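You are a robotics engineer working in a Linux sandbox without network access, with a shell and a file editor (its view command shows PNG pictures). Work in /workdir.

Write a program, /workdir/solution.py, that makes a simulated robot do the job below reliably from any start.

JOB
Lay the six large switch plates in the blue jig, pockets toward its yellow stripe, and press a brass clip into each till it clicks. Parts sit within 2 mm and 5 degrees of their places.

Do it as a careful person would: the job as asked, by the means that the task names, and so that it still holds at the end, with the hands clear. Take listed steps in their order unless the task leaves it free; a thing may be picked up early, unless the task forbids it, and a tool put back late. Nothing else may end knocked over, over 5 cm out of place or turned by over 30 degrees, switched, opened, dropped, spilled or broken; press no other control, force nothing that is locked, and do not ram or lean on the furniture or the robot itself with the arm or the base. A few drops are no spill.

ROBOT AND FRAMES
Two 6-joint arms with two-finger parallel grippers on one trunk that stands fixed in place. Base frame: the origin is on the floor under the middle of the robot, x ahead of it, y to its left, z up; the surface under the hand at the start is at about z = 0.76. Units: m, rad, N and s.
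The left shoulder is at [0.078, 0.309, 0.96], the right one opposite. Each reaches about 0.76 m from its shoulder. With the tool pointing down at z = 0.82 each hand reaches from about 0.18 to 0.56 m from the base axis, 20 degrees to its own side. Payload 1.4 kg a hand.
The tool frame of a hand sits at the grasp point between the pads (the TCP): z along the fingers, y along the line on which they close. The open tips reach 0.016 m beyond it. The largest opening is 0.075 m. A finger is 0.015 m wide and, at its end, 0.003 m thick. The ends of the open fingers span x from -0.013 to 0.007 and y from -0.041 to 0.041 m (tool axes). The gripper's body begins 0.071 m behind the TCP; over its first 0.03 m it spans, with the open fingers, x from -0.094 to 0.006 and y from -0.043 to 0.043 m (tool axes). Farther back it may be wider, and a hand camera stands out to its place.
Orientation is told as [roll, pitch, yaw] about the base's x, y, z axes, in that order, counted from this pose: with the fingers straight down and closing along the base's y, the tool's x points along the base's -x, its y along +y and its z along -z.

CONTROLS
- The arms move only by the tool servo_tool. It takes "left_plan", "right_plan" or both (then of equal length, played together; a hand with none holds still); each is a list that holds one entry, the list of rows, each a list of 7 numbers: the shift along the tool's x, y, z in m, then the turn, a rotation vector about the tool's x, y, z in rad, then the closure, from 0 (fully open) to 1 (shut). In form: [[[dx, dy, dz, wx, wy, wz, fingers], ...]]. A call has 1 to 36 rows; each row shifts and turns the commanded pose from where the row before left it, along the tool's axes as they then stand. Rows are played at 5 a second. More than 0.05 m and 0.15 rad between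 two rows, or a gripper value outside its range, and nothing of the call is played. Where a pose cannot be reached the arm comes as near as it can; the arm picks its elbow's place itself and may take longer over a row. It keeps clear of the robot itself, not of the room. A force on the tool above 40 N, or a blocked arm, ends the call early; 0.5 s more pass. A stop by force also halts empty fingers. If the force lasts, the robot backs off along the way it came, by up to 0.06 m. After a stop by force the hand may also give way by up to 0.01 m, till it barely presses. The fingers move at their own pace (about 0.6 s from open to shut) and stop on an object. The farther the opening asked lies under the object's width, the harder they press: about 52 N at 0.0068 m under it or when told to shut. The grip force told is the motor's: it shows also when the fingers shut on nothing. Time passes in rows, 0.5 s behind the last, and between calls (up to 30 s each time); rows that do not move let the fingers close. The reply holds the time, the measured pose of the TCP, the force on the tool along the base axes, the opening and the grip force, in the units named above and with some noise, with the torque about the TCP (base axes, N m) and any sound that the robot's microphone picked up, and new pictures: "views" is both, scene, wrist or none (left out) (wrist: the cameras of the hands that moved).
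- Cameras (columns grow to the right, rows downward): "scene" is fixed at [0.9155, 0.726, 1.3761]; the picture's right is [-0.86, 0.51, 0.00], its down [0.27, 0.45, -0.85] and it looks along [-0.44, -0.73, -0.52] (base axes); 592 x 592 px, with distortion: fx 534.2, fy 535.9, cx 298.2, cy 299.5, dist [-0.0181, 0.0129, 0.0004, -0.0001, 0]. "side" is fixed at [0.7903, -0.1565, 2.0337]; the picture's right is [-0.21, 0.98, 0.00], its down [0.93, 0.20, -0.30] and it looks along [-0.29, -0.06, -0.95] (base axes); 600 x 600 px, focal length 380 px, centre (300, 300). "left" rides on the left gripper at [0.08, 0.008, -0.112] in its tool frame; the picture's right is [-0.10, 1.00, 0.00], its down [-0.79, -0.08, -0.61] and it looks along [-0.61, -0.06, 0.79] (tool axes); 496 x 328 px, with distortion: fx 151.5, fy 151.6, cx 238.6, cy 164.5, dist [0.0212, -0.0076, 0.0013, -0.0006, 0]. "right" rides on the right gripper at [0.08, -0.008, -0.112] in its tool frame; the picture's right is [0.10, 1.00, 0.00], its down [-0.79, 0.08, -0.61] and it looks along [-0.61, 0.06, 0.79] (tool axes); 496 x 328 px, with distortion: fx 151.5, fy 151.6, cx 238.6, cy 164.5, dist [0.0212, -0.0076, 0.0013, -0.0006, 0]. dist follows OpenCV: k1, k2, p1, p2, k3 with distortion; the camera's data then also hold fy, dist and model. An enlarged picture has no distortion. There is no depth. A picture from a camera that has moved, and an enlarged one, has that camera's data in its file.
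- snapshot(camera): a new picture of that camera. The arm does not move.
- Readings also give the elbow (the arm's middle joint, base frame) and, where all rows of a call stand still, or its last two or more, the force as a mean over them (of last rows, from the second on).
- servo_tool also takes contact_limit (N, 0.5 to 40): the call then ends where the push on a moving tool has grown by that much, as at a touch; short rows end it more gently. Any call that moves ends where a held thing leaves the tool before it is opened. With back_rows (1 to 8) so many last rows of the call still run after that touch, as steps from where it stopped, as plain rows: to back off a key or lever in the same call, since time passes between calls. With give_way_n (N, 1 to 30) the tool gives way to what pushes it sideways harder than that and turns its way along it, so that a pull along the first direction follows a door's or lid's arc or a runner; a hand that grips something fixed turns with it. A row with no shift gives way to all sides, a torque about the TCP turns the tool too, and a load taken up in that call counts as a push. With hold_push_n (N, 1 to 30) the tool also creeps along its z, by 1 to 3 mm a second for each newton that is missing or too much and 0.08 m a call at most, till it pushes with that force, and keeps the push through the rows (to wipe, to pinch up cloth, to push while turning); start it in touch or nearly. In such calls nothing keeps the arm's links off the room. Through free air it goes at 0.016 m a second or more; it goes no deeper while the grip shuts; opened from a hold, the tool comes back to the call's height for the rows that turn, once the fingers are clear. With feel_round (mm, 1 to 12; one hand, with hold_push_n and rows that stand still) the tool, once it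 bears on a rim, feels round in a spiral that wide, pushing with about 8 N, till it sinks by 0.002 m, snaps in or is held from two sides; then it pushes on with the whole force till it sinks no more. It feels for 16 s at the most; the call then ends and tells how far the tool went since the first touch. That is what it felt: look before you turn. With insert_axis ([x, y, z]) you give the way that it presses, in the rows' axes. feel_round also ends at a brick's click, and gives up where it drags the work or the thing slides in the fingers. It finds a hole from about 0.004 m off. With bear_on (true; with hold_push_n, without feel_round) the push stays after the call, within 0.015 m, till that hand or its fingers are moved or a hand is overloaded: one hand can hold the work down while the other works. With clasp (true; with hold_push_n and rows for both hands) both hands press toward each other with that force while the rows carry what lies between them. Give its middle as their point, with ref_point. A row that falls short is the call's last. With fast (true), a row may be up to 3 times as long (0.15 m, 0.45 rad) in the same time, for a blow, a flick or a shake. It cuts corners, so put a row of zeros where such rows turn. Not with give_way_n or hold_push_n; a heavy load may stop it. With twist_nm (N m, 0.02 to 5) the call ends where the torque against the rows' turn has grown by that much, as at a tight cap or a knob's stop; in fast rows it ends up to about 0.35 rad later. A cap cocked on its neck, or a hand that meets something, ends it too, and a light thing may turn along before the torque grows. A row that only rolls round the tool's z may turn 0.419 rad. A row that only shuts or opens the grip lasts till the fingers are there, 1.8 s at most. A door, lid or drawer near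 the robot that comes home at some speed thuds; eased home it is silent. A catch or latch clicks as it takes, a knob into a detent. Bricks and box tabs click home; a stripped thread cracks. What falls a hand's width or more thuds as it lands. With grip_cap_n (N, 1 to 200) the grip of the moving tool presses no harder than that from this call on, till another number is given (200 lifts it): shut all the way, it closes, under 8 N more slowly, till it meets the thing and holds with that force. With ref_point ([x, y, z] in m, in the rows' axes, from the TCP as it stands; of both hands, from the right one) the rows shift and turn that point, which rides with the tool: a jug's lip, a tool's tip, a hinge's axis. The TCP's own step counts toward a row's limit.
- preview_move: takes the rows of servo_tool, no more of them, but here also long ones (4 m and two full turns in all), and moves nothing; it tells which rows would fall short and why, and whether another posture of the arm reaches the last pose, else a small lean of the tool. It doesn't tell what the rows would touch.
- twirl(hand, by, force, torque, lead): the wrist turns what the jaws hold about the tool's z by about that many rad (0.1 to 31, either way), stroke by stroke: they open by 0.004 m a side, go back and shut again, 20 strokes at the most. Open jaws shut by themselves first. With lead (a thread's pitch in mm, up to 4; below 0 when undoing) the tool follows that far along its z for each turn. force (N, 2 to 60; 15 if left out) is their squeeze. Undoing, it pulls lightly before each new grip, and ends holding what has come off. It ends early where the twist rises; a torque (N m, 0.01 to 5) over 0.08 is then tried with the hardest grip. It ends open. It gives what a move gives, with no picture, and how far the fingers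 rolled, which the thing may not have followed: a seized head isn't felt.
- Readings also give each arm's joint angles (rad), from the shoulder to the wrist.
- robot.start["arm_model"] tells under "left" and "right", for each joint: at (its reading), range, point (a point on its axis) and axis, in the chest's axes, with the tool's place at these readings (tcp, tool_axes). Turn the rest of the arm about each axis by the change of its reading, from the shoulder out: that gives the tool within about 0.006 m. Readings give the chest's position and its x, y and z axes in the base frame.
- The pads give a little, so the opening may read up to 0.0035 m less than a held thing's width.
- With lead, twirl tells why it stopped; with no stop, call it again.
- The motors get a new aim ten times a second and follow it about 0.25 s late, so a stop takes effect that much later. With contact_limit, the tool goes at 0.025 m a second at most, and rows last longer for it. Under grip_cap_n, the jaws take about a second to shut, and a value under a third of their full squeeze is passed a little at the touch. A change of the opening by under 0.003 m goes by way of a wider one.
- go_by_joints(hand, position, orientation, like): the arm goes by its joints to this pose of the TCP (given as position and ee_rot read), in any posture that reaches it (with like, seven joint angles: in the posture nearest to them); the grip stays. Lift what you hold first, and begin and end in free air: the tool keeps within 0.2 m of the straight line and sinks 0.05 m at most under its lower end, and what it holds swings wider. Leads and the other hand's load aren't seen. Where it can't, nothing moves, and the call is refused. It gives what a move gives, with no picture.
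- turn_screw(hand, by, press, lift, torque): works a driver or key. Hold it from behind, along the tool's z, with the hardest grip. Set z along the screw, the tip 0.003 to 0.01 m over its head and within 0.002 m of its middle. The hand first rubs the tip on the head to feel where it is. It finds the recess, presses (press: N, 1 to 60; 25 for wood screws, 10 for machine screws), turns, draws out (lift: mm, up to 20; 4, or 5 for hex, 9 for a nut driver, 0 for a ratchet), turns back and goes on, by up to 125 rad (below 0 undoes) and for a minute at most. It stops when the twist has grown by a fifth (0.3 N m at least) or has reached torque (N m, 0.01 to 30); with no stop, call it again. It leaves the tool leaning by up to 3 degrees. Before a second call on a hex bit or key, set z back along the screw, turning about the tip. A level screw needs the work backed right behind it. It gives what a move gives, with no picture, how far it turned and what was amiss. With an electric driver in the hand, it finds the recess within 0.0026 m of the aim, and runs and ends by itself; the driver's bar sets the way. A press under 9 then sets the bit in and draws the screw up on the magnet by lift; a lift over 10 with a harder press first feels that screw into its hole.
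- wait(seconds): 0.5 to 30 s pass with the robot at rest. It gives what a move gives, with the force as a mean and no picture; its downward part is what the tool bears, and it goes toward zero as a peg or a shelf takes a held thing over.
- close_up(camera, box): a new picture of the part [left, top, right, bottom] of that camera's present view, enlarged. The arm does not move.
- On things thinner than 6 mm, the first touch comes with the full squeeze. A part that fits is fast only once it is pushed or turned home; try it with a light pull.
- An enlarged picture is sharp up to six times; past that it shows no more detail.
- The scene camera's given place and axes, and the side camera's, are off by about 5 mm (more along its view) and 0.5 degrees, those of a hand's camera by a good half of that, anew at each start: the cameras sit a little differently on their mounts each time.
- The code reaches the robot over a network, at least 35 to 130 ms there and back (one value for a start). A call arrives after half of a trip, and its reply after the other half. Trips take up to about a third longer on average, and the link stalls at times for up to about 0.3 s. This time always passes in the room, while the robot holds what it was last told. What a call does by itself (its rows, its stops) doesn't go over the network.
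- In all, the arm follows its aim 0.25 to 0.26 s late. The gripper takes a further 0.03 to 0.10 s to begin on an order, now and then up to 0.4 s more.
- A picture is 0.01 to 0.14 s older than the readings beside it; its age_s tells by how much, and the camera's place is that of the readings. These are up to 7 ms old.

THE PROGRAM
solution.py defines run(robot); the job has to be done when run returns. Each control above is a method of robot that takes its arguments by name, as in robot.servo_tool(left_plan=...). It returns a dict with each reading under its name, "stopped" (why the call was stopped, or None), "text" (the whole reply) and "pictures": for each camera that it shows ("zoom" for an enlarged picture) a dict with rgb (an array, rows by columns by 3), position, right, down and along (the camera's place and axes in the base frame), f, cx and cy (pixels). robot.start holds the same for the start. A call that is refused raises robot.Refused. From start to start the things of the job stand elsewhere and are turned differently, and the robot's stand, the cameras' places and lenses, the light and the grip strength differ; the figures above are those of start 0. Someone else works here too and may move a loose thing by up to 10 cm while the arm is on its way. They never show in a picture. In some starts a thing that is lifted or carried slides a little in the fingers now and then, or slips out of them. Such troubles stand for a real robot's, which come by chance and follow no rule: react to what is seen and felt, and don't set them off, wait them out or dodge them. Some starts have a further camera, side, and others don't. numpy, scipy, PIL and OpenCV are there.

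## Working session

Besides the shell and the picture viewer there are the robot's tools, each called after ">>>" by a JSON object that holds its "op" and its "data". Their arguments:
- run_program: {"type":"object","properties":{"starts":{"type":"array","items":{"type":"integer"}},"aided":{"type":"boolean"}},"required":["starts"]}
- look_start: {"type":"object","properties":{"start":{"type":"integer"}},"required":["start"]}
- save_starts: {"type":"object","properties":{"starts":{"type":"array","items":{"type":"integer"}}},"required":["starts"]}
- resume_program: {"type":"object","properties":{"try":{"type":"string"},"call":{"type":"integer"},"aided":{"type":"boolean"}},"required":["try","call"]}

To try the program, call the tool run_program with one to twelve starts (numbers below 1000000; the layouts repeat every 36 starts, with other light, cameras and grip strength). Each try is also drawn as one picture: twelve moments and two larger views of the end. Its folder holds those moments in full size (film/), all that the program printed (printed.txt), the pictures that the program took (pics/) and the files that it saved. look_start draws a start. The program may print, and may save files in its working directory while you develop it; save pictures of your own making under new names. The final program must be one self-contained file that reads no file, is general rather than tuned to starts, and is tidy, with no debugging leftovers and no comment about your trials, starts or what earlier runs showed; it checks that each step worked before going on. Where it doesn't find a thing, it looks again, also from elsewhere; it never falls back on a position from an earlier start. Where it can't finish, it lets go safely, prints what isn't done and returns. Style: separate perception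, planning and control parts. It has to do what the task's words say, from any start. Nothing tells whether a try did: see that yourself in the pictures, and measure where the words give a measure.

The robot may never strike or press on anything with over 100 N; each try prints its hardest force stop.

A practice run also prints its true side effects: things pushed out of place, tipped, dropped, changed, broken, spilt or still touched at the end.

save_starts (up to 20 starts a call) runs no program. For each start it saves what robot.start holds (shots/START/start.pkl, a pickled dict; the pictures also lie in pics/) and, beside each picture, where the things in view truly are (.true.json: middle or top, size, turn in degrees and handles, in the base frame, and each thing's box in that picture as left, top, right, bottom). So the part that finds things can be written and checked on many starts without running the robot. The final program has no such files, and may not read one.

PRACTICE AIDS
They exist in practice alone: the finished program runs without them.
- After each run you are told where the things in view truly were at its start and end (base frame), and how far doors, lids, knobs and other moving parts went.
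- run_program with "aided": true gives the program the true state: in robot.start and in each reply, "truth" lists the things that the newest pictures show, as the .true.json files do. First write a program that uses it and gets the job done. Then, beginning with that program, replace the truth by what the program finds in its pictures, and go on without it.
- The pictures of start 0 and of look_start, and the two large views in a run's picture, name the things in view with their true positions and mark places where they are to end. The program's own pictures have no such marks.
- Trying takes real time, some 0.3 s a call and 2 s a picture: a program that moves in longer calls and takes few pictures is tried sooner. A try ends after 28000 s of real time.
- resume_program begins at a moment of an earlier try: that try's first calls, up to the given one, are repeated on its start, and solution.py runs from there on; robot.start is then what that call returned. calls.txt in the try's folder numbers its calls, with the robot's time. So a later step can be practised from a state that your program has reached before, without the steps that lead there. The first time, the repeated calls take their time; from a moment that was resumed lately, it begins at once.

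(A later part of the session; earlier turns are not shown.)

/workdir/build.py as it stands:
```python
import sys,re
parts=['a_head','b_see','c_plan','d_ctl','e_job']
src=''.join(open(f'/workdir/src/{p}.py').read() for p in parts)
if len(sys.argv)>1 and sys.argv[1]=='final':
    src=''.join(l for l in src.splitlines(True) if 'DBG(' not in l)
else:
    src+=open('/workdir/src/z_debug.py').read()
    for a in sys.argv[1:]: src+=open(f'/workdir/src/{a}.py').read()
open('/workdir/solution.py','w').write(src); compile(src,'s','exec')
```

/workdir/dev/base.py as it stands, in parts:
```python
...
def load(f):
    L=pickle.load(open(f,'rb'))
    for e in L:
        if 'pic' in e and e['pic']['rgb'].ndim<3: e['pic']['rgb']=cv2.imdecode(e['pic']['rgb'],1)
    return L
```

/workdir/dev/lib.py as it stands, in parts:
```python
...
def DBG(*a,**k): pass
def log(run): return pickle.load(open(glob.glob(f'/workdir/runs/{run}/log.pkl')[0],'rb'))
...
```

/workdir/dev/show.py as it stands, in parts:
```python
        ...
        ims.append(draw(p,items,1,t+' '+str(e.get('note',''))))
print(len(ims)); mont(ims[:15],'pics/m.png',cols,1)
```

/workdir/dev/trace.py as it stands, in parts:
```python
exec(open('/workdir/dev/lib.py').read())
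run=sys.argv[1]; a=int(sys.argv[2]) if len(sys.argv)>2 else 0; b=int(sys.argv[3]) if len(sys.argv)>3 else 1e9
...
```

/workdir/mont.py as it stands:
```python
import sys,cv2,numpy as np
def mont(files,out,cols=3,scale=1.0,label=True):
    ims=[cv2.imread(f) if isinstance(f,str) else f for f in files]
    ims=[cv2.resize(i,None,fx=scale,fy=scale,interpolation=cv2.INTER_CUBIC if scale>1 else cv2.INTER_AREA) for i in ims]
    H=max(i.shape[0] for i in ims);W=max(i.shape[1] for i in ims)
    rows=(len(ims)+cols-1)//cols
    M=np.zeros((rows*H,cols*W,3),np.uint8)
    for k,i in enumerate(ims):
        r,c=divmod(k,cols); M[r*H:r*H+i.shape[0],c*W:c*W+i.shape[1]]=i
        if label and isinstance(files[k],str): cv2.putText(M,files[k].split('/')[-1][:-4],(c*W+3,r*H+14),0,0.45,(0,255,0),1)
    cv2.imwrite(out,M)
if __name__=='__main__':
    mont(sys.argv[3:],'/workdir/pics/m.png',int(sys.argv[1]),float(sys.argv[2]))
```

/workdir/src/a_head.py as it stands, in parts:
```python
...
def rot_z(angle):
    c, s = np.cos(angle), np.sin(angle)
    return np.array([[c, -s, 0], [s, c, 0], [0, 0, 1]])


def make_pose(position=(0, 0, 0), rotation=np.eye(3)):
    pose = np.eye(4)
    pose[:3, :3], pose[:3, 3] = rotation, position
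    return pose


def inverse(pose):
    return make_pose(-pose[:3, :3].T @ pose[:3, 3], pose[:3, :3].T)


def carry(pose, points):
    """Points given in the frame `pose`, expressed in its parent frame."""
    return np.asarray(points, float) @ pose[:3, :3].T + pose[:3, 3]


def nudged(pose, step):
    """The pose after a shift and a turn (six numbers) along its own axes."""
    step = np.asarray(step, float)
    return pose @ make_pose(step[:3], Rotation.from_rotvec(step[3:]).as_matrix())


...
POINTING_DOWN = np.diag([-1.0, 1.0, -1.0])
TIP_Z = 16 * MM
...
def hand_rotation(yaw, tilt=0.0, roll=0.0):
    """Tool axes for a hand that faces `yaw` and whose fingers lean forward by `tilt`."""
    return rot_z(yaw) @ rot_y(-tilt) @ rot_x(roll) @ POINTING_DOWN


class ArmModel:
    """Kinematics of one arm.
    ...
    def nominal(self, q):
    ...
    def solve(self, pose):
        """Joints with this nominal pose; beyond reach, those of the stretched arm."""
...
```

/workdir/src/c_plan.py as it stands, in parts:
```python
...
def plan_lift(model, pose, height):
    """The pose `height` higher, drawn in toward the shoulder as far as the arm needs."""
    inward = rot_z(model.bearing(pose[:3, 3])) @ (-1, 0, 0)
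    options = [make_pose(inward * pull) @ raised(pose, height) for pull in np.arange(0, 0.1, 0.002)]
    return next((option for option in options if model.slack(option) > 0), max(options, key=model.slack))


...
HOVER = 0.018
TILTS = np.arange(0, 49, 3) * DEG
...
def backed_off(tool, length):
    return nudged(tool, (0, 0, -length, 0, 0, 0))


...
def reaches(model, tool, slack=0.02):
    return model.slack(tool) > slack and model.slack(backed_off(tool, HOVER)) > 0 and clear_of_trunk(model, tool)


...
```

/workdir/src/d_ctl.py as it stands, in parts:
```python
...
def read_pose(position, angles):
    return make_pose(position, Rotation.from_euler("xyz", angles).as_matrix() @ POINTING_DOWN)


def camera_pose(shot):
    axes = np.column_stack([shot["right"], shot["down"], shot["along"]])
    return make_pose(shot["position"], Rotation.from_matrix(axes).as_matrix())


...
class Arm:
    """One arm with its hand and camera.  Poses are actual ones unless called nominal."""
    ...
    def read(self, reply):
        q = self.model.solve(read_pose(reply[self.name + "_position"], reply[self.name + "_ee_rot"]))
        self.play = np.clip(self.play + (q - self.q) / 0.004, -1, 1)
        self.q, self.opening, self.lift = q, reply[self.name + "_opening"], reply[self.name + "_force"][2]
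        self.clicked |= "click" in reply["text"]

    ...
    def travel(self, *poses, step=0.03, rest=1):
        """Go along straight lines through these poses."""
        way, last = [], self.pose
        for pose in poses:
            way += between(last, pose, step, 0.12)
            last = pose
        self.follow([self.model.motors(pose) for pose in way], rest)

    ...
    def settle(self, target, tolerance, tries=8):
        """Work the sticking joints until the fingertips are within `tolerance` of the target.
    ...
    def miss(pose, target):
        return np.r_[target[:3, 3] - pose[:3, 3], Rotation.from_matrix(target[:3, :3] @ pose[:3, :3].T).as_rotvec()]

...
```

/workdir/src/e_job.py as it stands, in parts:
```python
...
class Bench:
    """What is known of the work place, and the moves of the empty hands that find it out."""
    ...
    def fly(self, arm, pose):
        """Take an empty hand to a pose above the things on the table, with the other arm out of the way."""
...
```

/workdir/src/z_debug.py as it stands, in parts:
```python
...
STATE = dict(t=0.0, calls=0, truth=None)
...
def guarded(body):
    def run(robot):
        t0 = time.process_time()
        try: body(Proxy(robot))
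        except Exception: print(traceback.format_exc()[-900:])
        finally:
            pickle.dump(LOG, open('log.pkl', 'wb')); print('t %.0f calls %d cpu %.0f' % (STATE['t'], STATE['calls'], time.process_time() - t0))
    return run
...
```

```bash
cd /workdir && cat > dev/aims.py <<'E'
def aims(run):
    L=log(run); s=int(run.split('start')[1]); out=[]
    A={}
    for n,side in (('left',1),('right',-1)):
        A[n]=None
    first=[e for e in L if e['tag']=='call' and e['n']=='servo_tool'][0]
    st=pickle.load(open(f'shots/{s%36}/start.pkl','rb'))
    for n in A: A[n]=read_pose(st[n+'_position'],st[n+'_ee_rot'])
    Q={n:None for n in A}
    for e in L:
        if e['tag']=='call' and e['n']=='servo_tool':
            n='right' if 'right_plan' in e['kw'] else 'left'; r=e['r']; m=ArmModel(1 if n=='left' else -1,np.eye(4))
            prev=m.solve(A[n])
            for row in e['kw'][n+'_plan'][0]: A[n]=nudged(A[n],row[:6])
            P=read_pose(r[n+'_position'],r[n+'_ee_rot']); q=m.solve(P)
            if r['stopped'] or 'out of reach' in r['text']: A[n]=P
            elif Q[n] is not None: out.append(dict(call=e['call'],n=n,aim=m.solve(A[n]),prev=prev,q=q,q0=Q[n],z=P[2,3],rows=len(e['kw'][n+'_plan'][0]),F=r[n+'_force'],dp=(P[:3,3]-A[n][:3,3]),t=e['t']))
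            Q[n]=q
    return out
E
cat > /tmp/s5.py <<'E'
exec(open('dev/lib.py').read()); exec(open('dev/aims.py').read())
im=np.full((900,1500,3),255,np.uint8)
for ri,run in enumerate(sys.argv[1:]):
    D=[d for d in aims(run) if d['z']>0.793 or abs(d['F'][2])<1.5]
    for d in D:
        e=(d['q']-d['aim'])*1e3; mv=d['q']-d['q0']
        for j in range(6):
            x=int((j%3)*500+ (d['q'][2]+1.3)/2.6*500); y=int((j//3)*450+225-np.clip(e[j],-55,55)*4)
            c=(0,0,220) if mv[j]>0.003 else (220,0,0) if mv[j]<-0.003 else (150,150,150)
            cv2.circle(im,(x,y),2 if d['n']=='right' else 1,c,-1)
for j in range(6):
    for v in (-40,-20,0,20,40): cv2.line(im,((j%3)*500,(j//3)*450+225-v*4),((j%3)*500+490,(j//3)*450+225-v*4),(0,0,0) if v==0 else (200,200,200),1)
    cv2.line(im,((j%3)*500+250,(j//3)*450),((j%3)*500+250,(j//3)*450+440),(200,200,200),1)
    cv2.putText(im,'q%d-aim vs q2'%j,((j%3)*500+5,(j//3)*450+15),0,0.5,(0,0,0))
cv2.imwrite('pics/m.png',im)
E
python3 /tmp/s5.py 013_start14 013_start25
```

```text
(no output)
```

View /workdir/pics/m.png

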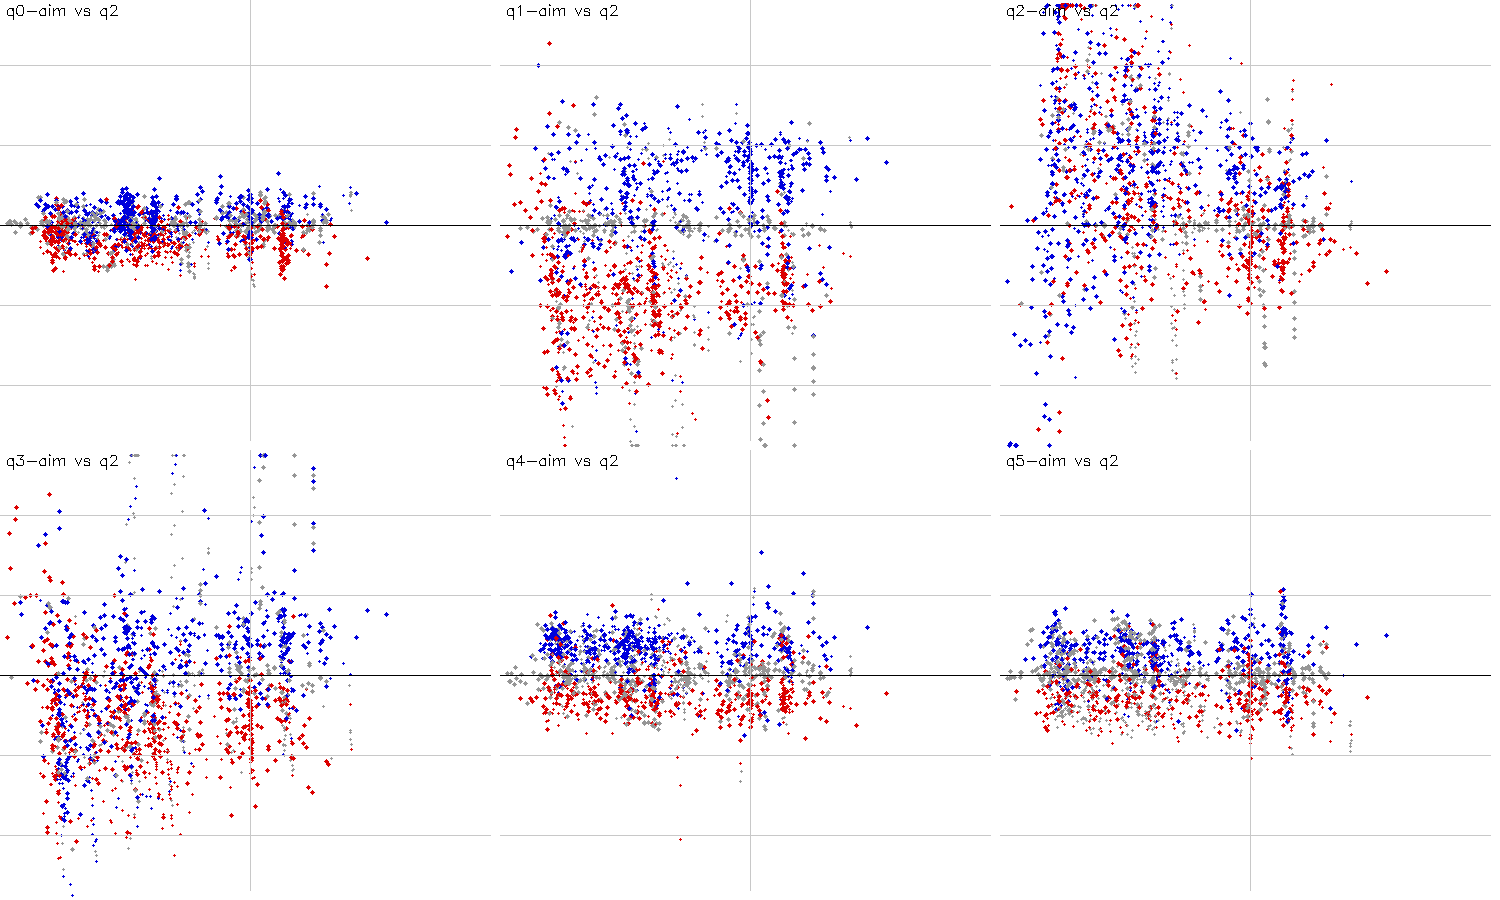

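```bash
cd /workdir && cat > /tmp/s6.py <<'E'
exec(open('dev/lib.py').read()); exec(open('dev/aims.py').read())
runs=sys.argv[1:]
im=np.full((900,1500,3),255,np.uint8)
for ri,run in enumerate(runs):
    D=[d for d in aims(run) if d['z']>0.80 and d['rows']>2]
    for d in D:
        for j in range(3):
            x=int(ri*750+d['call']/1450*740); y=int(j*300+150-np.clip(d['dp'][j]*1e3,-14,14)*10)
            cv2.circle(im,(x,y),2,(0,0,220) if d['n']=='right' else (220,0,0),-1)
    for j in range(3):
        for v in (-10,-5,0,5,10): cv2.line(im,(ri*750,j*300+150-v*10),(ri*750+740,j*300+150-v*10),(0,0,0) if v==0 else (200,200,200),1)
cv2.imwrite('pics/m.png',im)
E
python3 /tmp/s6.py 013_start14 013_start25
```

```text
(no output)
```

View /workdir/pics/m.png

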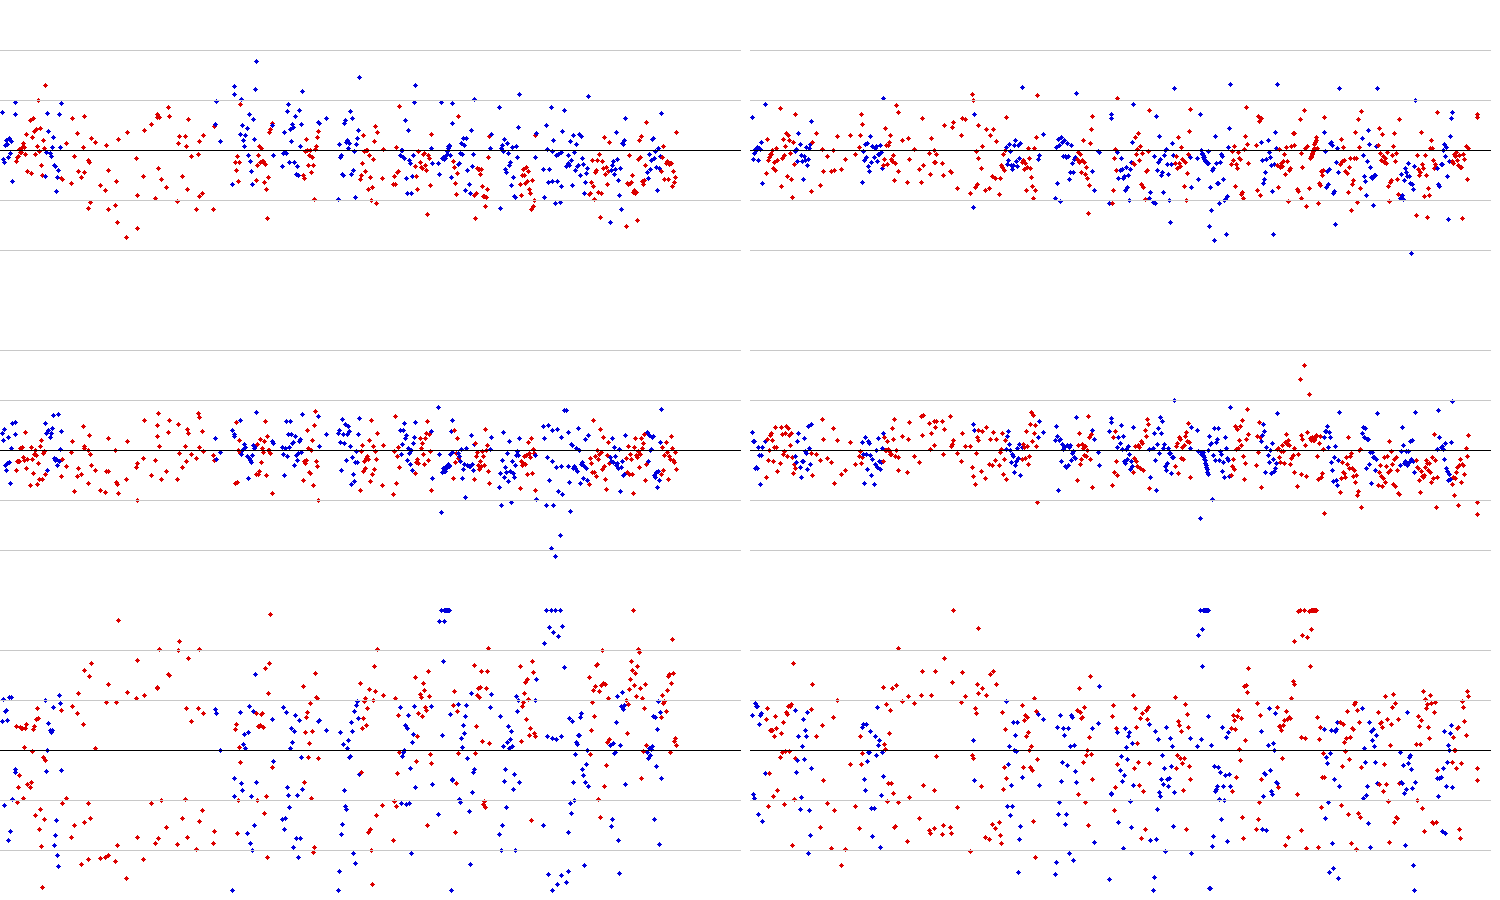

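```bash
cd /workdir && cat > /tmp/s7.py <<'E'
exec(open('dev/lib.py').read()); exec(open('dev/aims.py').read())
LAG=Arm.LAG
for run,n,a,b in [('013_start14','right',0,169),('013_start14','right',171,276),('013_start14','right',278,1400),('013_start14','left',0,1400),('013_start25','right',0,600),('013_start25','right',600,1400),('013_start25','left',0,700),('013_start25','left',700,1500)]:
    m=ArmModel(1 if n=='left' else -1,np.eye(4))
    D=[d for d in aims(run) if d['z']>0.793 and d['n']==n and a<=d['call']<=b and abs(d['F'][2])<4 and d['q'][2]>-1.05 and abs(d['dp'][2])<0.014]
    C=make_pose((0.35,0.3*m.side,0.9))
    def res(x):
        E=nudged(C,x*1e-3)@inverse(C)
        out=[]
        for d in D:
            mv=d['q']-d['q0']; r=(d['q']-m.solve(E@m.nominal(d['aim']))+LAG*np.sign(mv))*1e3
            out.append(r*(abs(mv)>0.006))
        return np.array(out)
    s=least_squares(lambda x:res(x).ravel(),np.zeros(6),loss='soft_l1',f_scale=4,diff_step=None,x_scale=1)
    r0,r1=res(np.zeros(6)),res(s.x)
    far=np.array([d['q'][2]<-0.6 for d in D])
    rms=lambda r:np.array([np.sqrt(np.mean(c[c!=0]**2)) for c in r.T]).round(1)
    print(run,n,len(D),'E',s.x.round(1),rms(r0),'->',rms(r1),'far mean',np.array([c[c!=0].mean() for c in r1[far].T]).round(1))
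E
python3 /tmp/s7.py
```

```text
013_start14 right 55 E [ 0.1 -0.6 -0.6  0.8  3.1 -1.2] [ 3.  13.7 18.2 11.4  6.3  5.1] -> [ 1.8 12.6 17.1 10.9  5.7  5.1] far mean [  0.7  12.  -23.1   9.3   1.4  -4.2]
013_start14 right 54 E [-2.4 -1.1 -0.8  2.5  6.1 -4. ] [ 5.1 11.1 23.1  9.6  5.   3.3] -> [ 1.3  8.2 10.1  6.1  4.3  2.8] far mean [-0.7 -0.8 -1.   0.5  0.8 -1.9]
013_start14 right 246 E [-1.3 -0.7  0.3 -1.2 -1.4  2.4] [ 4.3 15.4 25.1 12.3  5.5  7. ] -> [ 3.3 11.2 16.1 10.2  5.3  6.2] far mean [-0.3 -0.2  0.9  1.9  0.6 -1.7]
013_start14 left 274 E [-0.4  0.3 -2.1  1.3 -0.5 -3.9] [ 4.1 11.1 27.3 18.3  5.9  5.1] -> [ 3.6  9.3 17.3 10.6  5.8  4.3] far mean [-0.5  2.   0.1 -0.5 -1.3 -1. ]
013_start25 right 223 E [ 0.1  0.5  0.6  1.4 -0.9  0.8] [ 2.9 10.8 17.7 11.3  6.4  3.3] -> [ 2.8 10.5 17.8 11.   6.5  3.4] far mean [-0.1  0.7 -0.9  3.2 -0.1  1.1]
013_start25 right 191 E [-0.7 -1.2 -0.6  1.1 -0.2  2.5] [ 4.3 12.3 26.  13.4  7.4  7.1] -> [ 3.6  9.6 16.8 10.6  7.1  4.7] far mean [0.3 2.  2.4 1.2 1.  0.9]
013_start25 left 114 E [-0.6 -0.3 -1.2  0.6  2.7 -0.1] [ 2.9  8.8 14.6 10.8  5.1  4.1] -> [ 2.6  8.8 13.   9.7  5.   4.3] far mean [-0.3  0.8 -1.5 -1.1 -0.7 -0.1]
013_start25 left 157 E [-1.1  0.8 -3.2  3.5  0.9 -9.7] [ 5.3 18.2 43.7 25.2  5.3  6.9] -> [ 3.1 11.5 19.3 12.3  5.1  3.2] far mean [-0.5 -1.6  2.7  0.4 -0.9  1. ]
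```

```bash
cd /workdir && cat > /tmp/s8.py <<'E'
exec(open('dev/lib.py').read()); src=open('dev/aims.py').read()
LAG=Arm.LAG
def fitE(D,n):
    m=ArmModel(1 if n=='left' else -1,np.eye(4)); C=make_pose((0.35,0.3*m.side,0.9))
    def res(x):
        E=nudged(C,x*1e-3)@inverse(C); out=[]
        for d in D:
            mv=d['q']-d['q0']; r=(d['q']-m.solve(E@m.nominal(d['aim']))+0.7*LAG*np.sign(mv))*1e3
            out.append(r*(abs(mv)>0.006))
        return np.array(out)
    return least_squares(lambda x:res(x).ravel(),np.zeros(6),loss='soft_l1',f_scale=4).x
for name,rep in (('exact','row[:6]'),('r4','np.round(row[:6],4)'),('r5','np.round(row[:6],5)')):
    exec(src.replace('row[:6]',rep))
    A=aims('013_start25')
    for n in ('left','right'):
        D=[d for d in A if d['z']>0.793 and d['n']==n and abs(d['F'][2])<4 and d['q'][2]>-1.05 and abs(d['dp'][2])<0.014]
        k=5 if name=='exact' else 3
        for i in range(k):
            S=D[i*len(D)//k:(i+1)*len(D)//k]; print(name,n,S[0]['call'],S[-1]['call'],fitE(S,n).round(1))
E
python3 /tmp/s8.py
```

```text
exact left 4 503 [-0.5 -0.7 -1.1  0.3  2.6  0.4]
exact left 505 676 [-0.6  0.1 -1.6 -0.4  2.5 -1.6]
exact left 678 828 [-1.5  0.5 -3.3  0.8  2.1 -7.1]
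exact left 830 1138 [ -1.1   1.   -3.6   4.1  -0.1 -11.5]
exact left 1140 1376 [ -0.8   0.9  -2.6   4.2  -0.2 -11.2]
exact right 32 208 [-0.4  0.6  0.6 -0.2  0.2 -1. ]
exact right 209 445 [-0.2  0.4  0.4  2.5  4.7  1. ]
exact right 447 770 [-0.8 -0.3 -0.2  0.9  0.6  3.8]
exact right 772 1163 [-0.4 -0.4 -0.9  0.8  0.1  3.1]
exact right 1165 1426 [-1.  -2.3 -1.   1.8  0.3  2.3]
r4 left 4 612 [-0.1 -0.1 -0.6  1.   2.  -1.2]
r4 left 614 918 [ 0.1  0.5 -1.1  1.5  0.1 -9. ]
r4 left 920 1376 [ -0.1   1.   -0.2   5.    0.6 -11.8]
r4 right 32 365 [ 0.3 -0.2 -0.5  0.8  0.9  0.8]
r4 right 367 951 [-0.2 -1.1 -2.5  1.7  1.1  6.9]
r4 right 953 1426 [ 0.4 -1.4 -3.   2.5 -0.2  6.6]
r5 left 4 610 [-0.3 -0.4 -1.1  0.4  2.3 -0.2]
r5 left 612 918 [-0.9  0.7 -2.9  1.2  0.4 -7.3]
r5 left 920 1376 [ -1.4   1.1  -2.7   4.4   1.2 -11.1]
r5 right 32 362 [0.3 0.5 0.7 0.6 0.2 0.4]
r5 right 365 953 [-0.4 -0.2 -0.5  0.6  1.1  3.4]
r5 right 955 1426 [-0.7 -1.7 -1.   1.4  0.   2.1]
```

```bash
cd /workdir && cat > src/x3.py <<'E'
def resync(arm, t):
    r = arm.robot.go_by_joints(hand=arm.name, position=t[:3, 3].tolist(), orientation=Rotation.from_matrix(t[:3, :3] @ POINTING_DOWN).as_euler('xyz').tolist()); arm.read(r); arm.aim = t
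    return r
def body(robot):
    b = Bench(robot); arm = b.arms[1]; m = arm.model; rng = np.random.default_rng(1)
    for rad in (0.36, 0.46, 0.52, 0.56, 0.62):
        for k in range(4):
            br = rng.uniform(-0.4, 0.5); p = m.base * (1, 1, 0) + rot_z(br) @ (rad, 0, 0.83); yaw = br + rng.uniform(-0.5, 0.5)
            T = next(T for T in (make_pose(p, hand_rotation(yaw, t)) for t in TILTS) if reaches(m, T))
            b.fly(arm, plan_lift(m, backed_off(T, HOVER), 0.025)); q0 = arm.q; t0 = STATE['t']; a = arm.aim
            r = resync(arm, a); q1 = arm.q
            DBG('sync', q0=q0, q1=q1, aim=m.solve(a)); dt = STATE['t'] - t0
            arm.travel(backed_off(T, HOVER), step=0.012); e0 = arm.miss(arm.pose, backed_off(T, HOVER))[:3] * 1e3
            arm.travel(T, step=0.006); e1 = arm.miss(arm.pose, T)[:3] * 1e3; n = STATE['calls']
            s = arm.settle(T, np.array([1.5, 1.5, 0.8, 20, 20, 20]) * 1e-3, 5)
            print(rad, 'q2 %.2f dt %.1f' % (arm.q[2], dt), ((q1 - q0) * 1e3).round(0), e0.round(1), e1.round(1), STATE['calls'] - n, '%.1f' % s)
    print(r['text'][:60])
run = guarded(body)
E
python3 build.py x3; cat > /tmp/s9.py <<'E'
exec(open('dev/lib.py').read())
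for run in ('013_start14','013_start25'):
    L=log(run); st=pickle.load(open('shots/%s/start.pkl'%run.split('start')[1],'rb'))
    for k,n in enumerate(('left','right')):
        T=[e for e in L if e['tag']=='tips' and e['name']==n][-2:]
        rays=[(e['pixels']-e['picture']['centre'])/e['picture']['f'] for e in T]
        mount0=inverse(read_pose(st[n+'_position'],st[n+'_ee_rot']))@camera_pose(st['pictures'][n])
        err=[e for e in L if e['tag']=='cal'][0]['errors'][k]; M=nudged(mount0,err[6:12])
        sep=[]
        for r in rays:
            d=np.c_[r,[1,1]]@M[:3,:3].T; d/=d[:,2:]; sep.append(d[1,1]-d[0,1])
        o=[e['opening'] for e in T]
        depth=(o[1]-o[0])/(sep[1]-sep[0]); off=(sep[0]*depth-o[0])/2
        t=[e for e in L if e['tag']=='touch'][k]; cam=inverse(t['fit']['pose'])@t['picture']['pose']; tool=cam@inverse(M); tip=carry(tool,(0,0,TIP_Z))[2]
        dt=TIP_Z-M[2,3]+tip
        print(run,n,o,'depth by openings %.1f offset %.2f | by touch %.1f offsets'%(depth*1e3,off*1e3,dt*1e3),[round((s*dt-x)/2*1e3,2) for s,x in zip(sep,o)],'mount',(M[:3,3]*1e3).round(1))
E
python3 /tmp/s9.py
```

```text
013_start14 left [0.0195, 0.0617] depth by openings 129.0 offset 2.04 | by touch 129.0 offsets [np.float64(2.04), np.float64(2.04)] mount [  84.     5.2 -111.9]
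013_start14 right [0.0201, 0.0624] depth by openings 134.9 offset 1.71 | by touch 136.0 offsets [np.float64(1.8), np.float64(1.96)] mount [  84.4   -6.1 -119.3]
013_start25 left [0.0202, 0.062] depth by openings 124.4 offset 1.64 | by touch 126.7 offsets [np.float64(1.86), np.float64(2.24)] mount [  78.6    6.9 -109.2]
013_start25 right [0.0201, 0.0621] depth by openings 126.3 offset 1.64 | by touch 128.0 offsets [np.float64(1.79), np.float64(2.07)] mount [  79.5   -7.1 -111.3]
```

>>> {"op": "run_program", "data": {"starts": [14]}}

```text
start 14: the program ran to its end; ended at 186 s after 135 calls; force stops 0; side effects: none; picture: runs/014_start14/film.png
truly, at the start (base frame, m): large switch plate middle [0.506, -0.2, 0.765], turned 73.0 degrees; large switch plate middle [0.441, -0.377, 0.765], turned 11.0 degrees; large switch plate middle [0.556, -0.44, 0.765], turned -144.0 degrees; large switch plate middle [0.511, -0.514, 0.765], turned 127.0 degrees; large switch plate middle [0.504, -0.286, 0.765], turned 166.0 degrees; large switch plate middle [0.616, -0.53, 0.765], turned -117.0 degrees; brass contact clip middle [0.504, 0.107, 0.766], turned -36.0 degrees; brass contact clip middle [0.351, 0.275, 0.766], turned 140.0 degrees; brass contact clip middle [0.53, 0.149, 0.766], turned -72.0 degrees; brass contact clip middle [0.482, -0.124, 0.766], turned -34.0 degrees; brass contact clip middle [0.454, -0.047, 0.766], turned 99.0 degrees; brass contact clip middle [0.575, 0.277, 0.766], turned 144.0 degrees; contact clip middle [0.51, -0.058, 0.765], turned 129.0 degrees; contact clip middle [0.527, -0.06, 0.765], turned 106.0 degrees; contact clip middle [0.516, -0.046, 0.765], turned 108.0 degrees; contact clip middle [0.513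, -0.03, 0.765], turned -134.0 degrees
truly, at the end (base frame, m): large switch plate middle [0.506, -0.2, 0.765], turned 73.0 degrees; large switch plate middle [0.441, -0.377, 0.765], turned 11.0 degrees; large switch plate middle [0.556, -0.44, 0.765], turned -144.0 degrees; large switch plate middle [0.511, -0.514, 0.765], turned 127.0 degrees; large switch plate middle [0.504, -0.286, 0.765], turned 166.0 degrees; large switch plate middle [0.616, -0.53, 0.765], turned -117.0 degrees; brass contact clip middle [0.504, 0.107, 0.766], turned -36.0 degrees; brass contact clip middle [0.351, 0.275, 0.766], turned 140.0 degrees; brass contact clip middle [0.53, 0.149, 0.766], turned -72.0 degrees; brass contact clip middle [0.482, -0.124, 0.766], turned -34.0 degrees; brass contact clip middle [0.454, -0.047, 0.766], turned 99.0 degrees; brass contact clip middle [0.575, 0.277, 0.766], turned 144.0 degrees; fitted contact clip middle [0.674, -0.282, 0.763], turned 85.0 degrees; assembled switch plate middle [0.673, -0.288, 0.762], turned 85.0 degrees; fitted contact clip middle [0.691, -0.284, 0.763], turned 84.0 degrees; assembled switch plate middle [0.69, -0.29, 0.762], turned 84.0 degrees
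0.36 q2 0.06 dt 0.8 [ 1.  2. -2. -1.  1. -1.] [1.6 0.9 0.5] [ 0.9  0.9 -0.4] 0 0.6
0.36 q2 0.07 dt 0.7 [-1. -2.  1. -3.  2.  1.] [-0.2 -1.4 -0.6] [ 0.4 -1.3  0.3] 0 0.8
0.36 q2 0.05 dt 0.7 [ 0.  0. -1.  1. -0. -0.] [2.4 1.3 1. ] [1.9 0.5 0.8] 1 0.4
0.36 q2 0.04 dt 1.0 [ 0. -0. -4.  2. -0. -0.] [0.6 0.6 0.7] [0.7 0.8 0.1] 0 0.6
0.46 q2 -0.72 dt 0.8 [ 1. -0. -6.  2. -1. -3.] [ 3.7 -0.4  5.4] [ 0.1 -0.8 -0.5] 0 0.6
0.46 q2 -0.78 dt 0.8 [-0.  5. -6. -6.  0.  0.] [1.7 2.8 5.1] [1.1 1.7 1.8] 1 0.8
0.46 q2 -0.74 dt 0.8 [-0.  2. -4.  2.  0.  0.] [ 2.1 -1.6  6.1] [ 2.5 -0.9  3.2] 5 1.0
0.46 q2 -0.80 dt 0.8 [ -0.  11. -26.   1.   0.   0.] [ 2.9 -1.5  4.8] [ 1.6 -1.7  3. ] 4 0.9
0.52 q2 -0.91 dt 0.8 [  1.   0. -14.   2.  -2.  -2.] [ 0.2 -2.3  2.7] [ 1.2 -2.3  3.3] 5 7.4
0.52 q2 -0.96 dt 0.8 [ -0.   9. -19.  10.   0.   0.] [ 4.3  1.7 10.8] [ 0.6  1.5 -2.2] 5 3.3
0.52 q2 -0.96 dt 0.8 [-1. 30. 28. 18.  0. -0.] [0.  0.8 3.7] [0.3 0.3 0.6] 0 0.8
0.52 q2 -0.97 dt 0.8 [  1.  10. -30.  19.  -2.  -1.] [-2.4 -1.6  6.4] [ 1.6 -0.1  1.8] 5 4.4
0.56 q2 -1.01 dt 0.8 [  1.  18. -16.  20.  -1.  -1.] [-0.3  2.4  8. ] [-5.3 -0.5  0.1] 1 1.0
0.56 q2 -0.96 dt 0.7 [ -1.   6. -11.   6.  -0.  -1.] [-1.8 -2.6 -2.3] [-1.9 -3.4  0.3] 5 6.3
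0.56 q2 -1.14 dt 0.8 [-0.  1. -1.  1.  0.  0.] [ 1.8 -3.1 10.2] [-1.3  0.8  3.7] 5 3.5
0.56 q2 -1.06 dt 0.8 [ -0. -17.  26.  -6.   1.   2.] [3.  1.2 4.9] [-3.2 -1.5 -2.6] 5 6.2
0.62 q2 -0.94 dt 0.8 [ 0. -1.  2. -1. -0. -0.] [ 3.3  2.7 12.5] [1.  3.5 1.3] 4 0.6
0.62 q2 -1.06 dt 0.8 [ 0. -3.  7. -5. -1. -2.] [ 4.7 -2.7 19.6] [1.4 1.4 2.7] 5 2.9
0.62 q2 -0.87 dt 0.8 [-2. -6.  3. -4.  1.  1.] [ 0.2 -1.9  5. ] [-1.  -1.5 -0.8] 1 1.0
0.62 q2 -1.10 dt 0.8 [ 0. -0. -3. -1. -1.  0.] [1.2 2.7 6.7] [ 2.1 -1.1  4.5] 2 0.4
t: 181.4
left_position: [0.2546, 0.4804, 1.0214]
left_ee_rot
t 186 calls 135 cpu 1
```

```bash
cd /workdir && wc -l src/*.py && cat src/a_head.py
```

```text
  199 src/a_head.py
  484 src/b_see.py
  275 src/c_plan.py
  163 src/d_ctl.py
  367 src/e_job.py
   22 src/x1.py
   71 src/x2.py
   18 src/x3.py
   35 src/z_debug.py
 1634 total
"""Lay six switch plates in the blue jig and click a brass clip into each.

The file has five parts: geometry and the arm model, perception, planning,
control of one arm, and the job itself.  Poses are 4 x 4 matrices in the base
frame.  A part's frame has its origin in the middle of its foot and x along its
length (on a plate: toward the pocket).  The jig's frame has its origin in the
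middle of its top face and x toward the stripe.
"""
import itertools
from dataclasses import dataclass, field

import cv2
import numpy as np
from scipy import fft
from scipy.optimize import least_squares, linear_sum_assignment
from scipy.spatial.transform import Rotation

MM = 1e-3
DEG = np.pi / 180
TABLE_Z = 0.76


class Setback(Exception):
    """A step did not work; the job looks again and carries on."""


# ======================================================================
# Geometry and the arm model
# ======================================================================

def rot_x(angle):
    c, s = np.cos(angle), np.sin(angle)
    return np.array([[1, 0, 0], [0, c, -s], [0, s, c]])


def rot_y(angle):
    c, s = np.cos(angle), np.sin(angle)
    return np.array([[c, 0, s], [0, 1, 0], [-s, 0, c]])


def rot_z(angle):
    c, s = np.cos(angle), np.sin(angle)
    return np.array([[c, -s, 0], [s, c, 0], [0, 0, 1]])


def make_pose(position=(0, 0, 0), rotation=np.eye(3)):
    pose = np.eye(4)
    pose[:3, :3], pose[:3, 3] = rotation, position
    return pose


def inverse(pose):
    return make_pose(-pose[:3, :3].T @ pose[:3, 3], pose[:3, :3].T)


def carry(pose, points):
    """Points given in the frame `pose`, expressed in its parent frame."""
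    return np.asarray(points, float) @ pose[:3, :3].T + pose[:3, 3]


def nudged(pose, step):
    """The pose after a shift and a turn (six numbers) along its own axes."""
    step = np.asarray(step, float)
    return pose @ make_pose(step[:3], Rotation.from_rotvec(step[3:]).as_matrix())


def step_between(a, b):
    """The six numbers that nudge pose a into pose b."""
    change = inverse(a) @ b
    return np.r_[change[:3, 3], Rotation.from_matrix(change[:3, :3]).as_rotvec()]


def raised(pose, height):
    return make_pose((0, 0, height)) @ pose


def yaw_of(pose):
    return np.arctan2(pose[1, 0], pose[0, 0])


def lean_of(pose):
    return np.arccos(np.clip(pose[2, 2], -1, 1))


def wrapped(angle, period=2 * np.pi):
    return (angle + period / 2) % period - period / 2


def levelled(pose, like, period):
    """The pose set upright and turned by whole periods to face most nearly as `like` does."""
    return make_pose(pose[:3, 3], rot_z(yaw_of(like) + wrapped(yaw_of(pose) - yaw_of(like), period)))


def distance(a, b):
    """Horizontal distance between two poses."""
    return np.hypot(*(a[:2, 3] - b[:2, 3]))


def box_corners(half_x, half_y, bottom, top):
    return np.array(list(itertools.product((-half_x, half_x), (-half_y, half_y), (bottom, top))))


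POINTING_DOWN = np.diag([-1.0, 1.0, -1.0])
TIP_Z = 16 * MM
TIP_FRONT, TIP_BACK = 7 * MM, -4.5 * MM
FULL_OPENING = 75 * MM

# Sections of a finger along the tool's z: (z, thickness, x of its back edge).
FINGER_SECTIONS = np.array([(16, 3, -4.5), (8, 4, -13), (-12, 7, -30), (-48, 24, -65), (-72, 26, -90)]) * MM


def hand_rotation(yaw, tilt=0.0, roll=0.0):
    """Tool axes for a hand that faces `yaw` and whose fingers lean forward by `tilt`."""
    return rot_z(yaw) @ rot_y(-tilt) @ rot_x(roll) @ POINTING_DOWN


class ArmModel:
    """Kinematics of one arm.

    The joints are base, shoulder, elbow, wrist pitch, wrist roll and spin; at
    zero the upper arm is upright and the tool points down.  `nominal` is the
    pose that the motors report, `actual` the one that calibration expects.
    """

    RADIAL, UPPER, FORE, WRIST = 0.02, 0.264, np.array([0.245, 0, 0.06]), 0.074
    TOOL = np.array([-0.044, 0, -0.1663])
    LOWER_LIMITS = np.array([-2.0, -1.0, -1.13, -2.6, -1.4, -1.98])
    UPPER_LIMITS = np.array([2.0, 1.95, 1.2, -0.07, 1.4, 1.98])

    # Errors: joint offsets, camera mount, sag per unit of load, backlash, and the base's place.
    TYPICAL = np.r_[np.zeros(12), 0, 0.012, 0.005, 0.17, 0.16, 0,
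                    -0.003, -0.001, -0.0003, -0.0007, -0.002, -0.0013, np.zeros(3)]
    SPREAD = np.r_[0.008, 0.02, 0.02, 0.05, 0.04, 0.04, [3 * MM] * 3, [0.005] * 3,
                   1e-4, 0.004, 0.006, 0.03, 0.05, 1e-4, [0.001] * 6, 10 * MM, 10 * MM, 5 * MM]

    def __init__(self, side, mount):
        self.side = side
        self.base = np.array([0.06, 0.3 * side, 0.96])
        self.stated_mount = mount
        self.errors = self.TYPICAL.copy()

    @property
    def mount(self):
        """The camera's pose in the tool frame."""
        return nudged(self.stated_mount, self.errors[6:12])

    def nominal(self, q):
        turn = rot_z(q[0])
        place = self.base + turn @ (self.RADIAL, 0, 0)
        for angle, link in zip(q[1:4], ((0, 0, self.UPPER), self.FORE, (0, 0, -self.WRIST))):
            turn = turn @ rot_y(angle)
            place = place + turn @ link
        turn = turn @ rot_x(q[4]) @ rot_z(q[5])
        return make_pose(place + turn @ self.TOOL, turn @ POINTING_DOWN)

    def solve(self, pose):
        """Joints with this nominal pose; beyond reach, those of the stretched arm."""
        turn = pose[:3, :3] @ POINTING_DOWN
        wrist = pose[:3, 3] - turn @ self.TOOL - self.base
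        base = np.arctan2(wrist[1], wrist[0])
        hand = rot_z(-base) @ turn
        pitch = np.arctan2(hand[0, 2], hand[2, 2])
        out = np.hypot(wrist[0], wrist[1]) - self.RADIAL + self.WRIST * np.sin(pitch)
        up = wrist[2] + self.WRIST * np.cos(pitch)
        a, b = self.UPPER, np.linalg.norm(self.FORE)
        bend = np.arccos(np.clip((out ** 2 + up ** 2 - a ** 2 - b ** 2) / (2 * a * b), -1, 1))
        shoulder = np.arctan2(out, up) - np.arctan2(b * np.sin(bend), a + b * np.cos(bend))
        elbow = bend - np.arctan2(self.FORE[0], self.FORE[2])
        return np.array([base, shoulder, elbow, pitch - shoulder - elbow,
                         -np.arcsin(hand[1, 2]), np.arctan2(hand[1, 0], hand[1, 1])])

    def loads(self, q):
        """Rough gravity torque on each joint, in kg m."""
        pitch = rot_y(q[1] + q[2] + q[3])
        hand = pitch @ rot_x(q[4]) @ rot_z(q[5]) @ (-0.005, 0, -0.05)
        wrist = hand[0] - self.WRIST * pitch[0, 2]
        fore = 2 * (rot_y(q[1] + q[2]) @ self.FORE)[0] + wrist
        return np.array([0, 3 * self.UPPER * np.sin(q[1]) + fore, fore, wrist, -hand[1] * pitch[2, 2], 0])

    def deviation(self, q, play):
        return self.errors[:6] + self.errors[12:18] * self.loads(q) + self.errors[18:24] * play

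    def actual(self, q, play=0.0):
        """`play` tells for each joint which way it moved last, from -1 to 1."""
        return make_pose(self.errors[24:]) @ self.nominal(q + self.deviation(q, play))

    def motors(self, pose, play=0.0):
        """Motor angles that put the tool at this actual pose."""
        true = self.solve(make_pose(-self.errors[24:]) @ pose)
        return true - self.deviation(true - self.deviation(true, play), play)

    def slack(self, pose):
        """How far (rad) the tightest joint is inside its limits; below 0 if out of reach."""
        q = self.motors(pose)
        room = np.minimum(q - self.LOWER_LIMITS, self.UPPER_LIMITS - q)
        return min(room.min(), q[2] + self.errors[2] - self.LOWER_LIMITS[2])

    def bearing(self, point):
        return np.arctan2(point[1] - self.base[1], point[0] - self.base[0])
```

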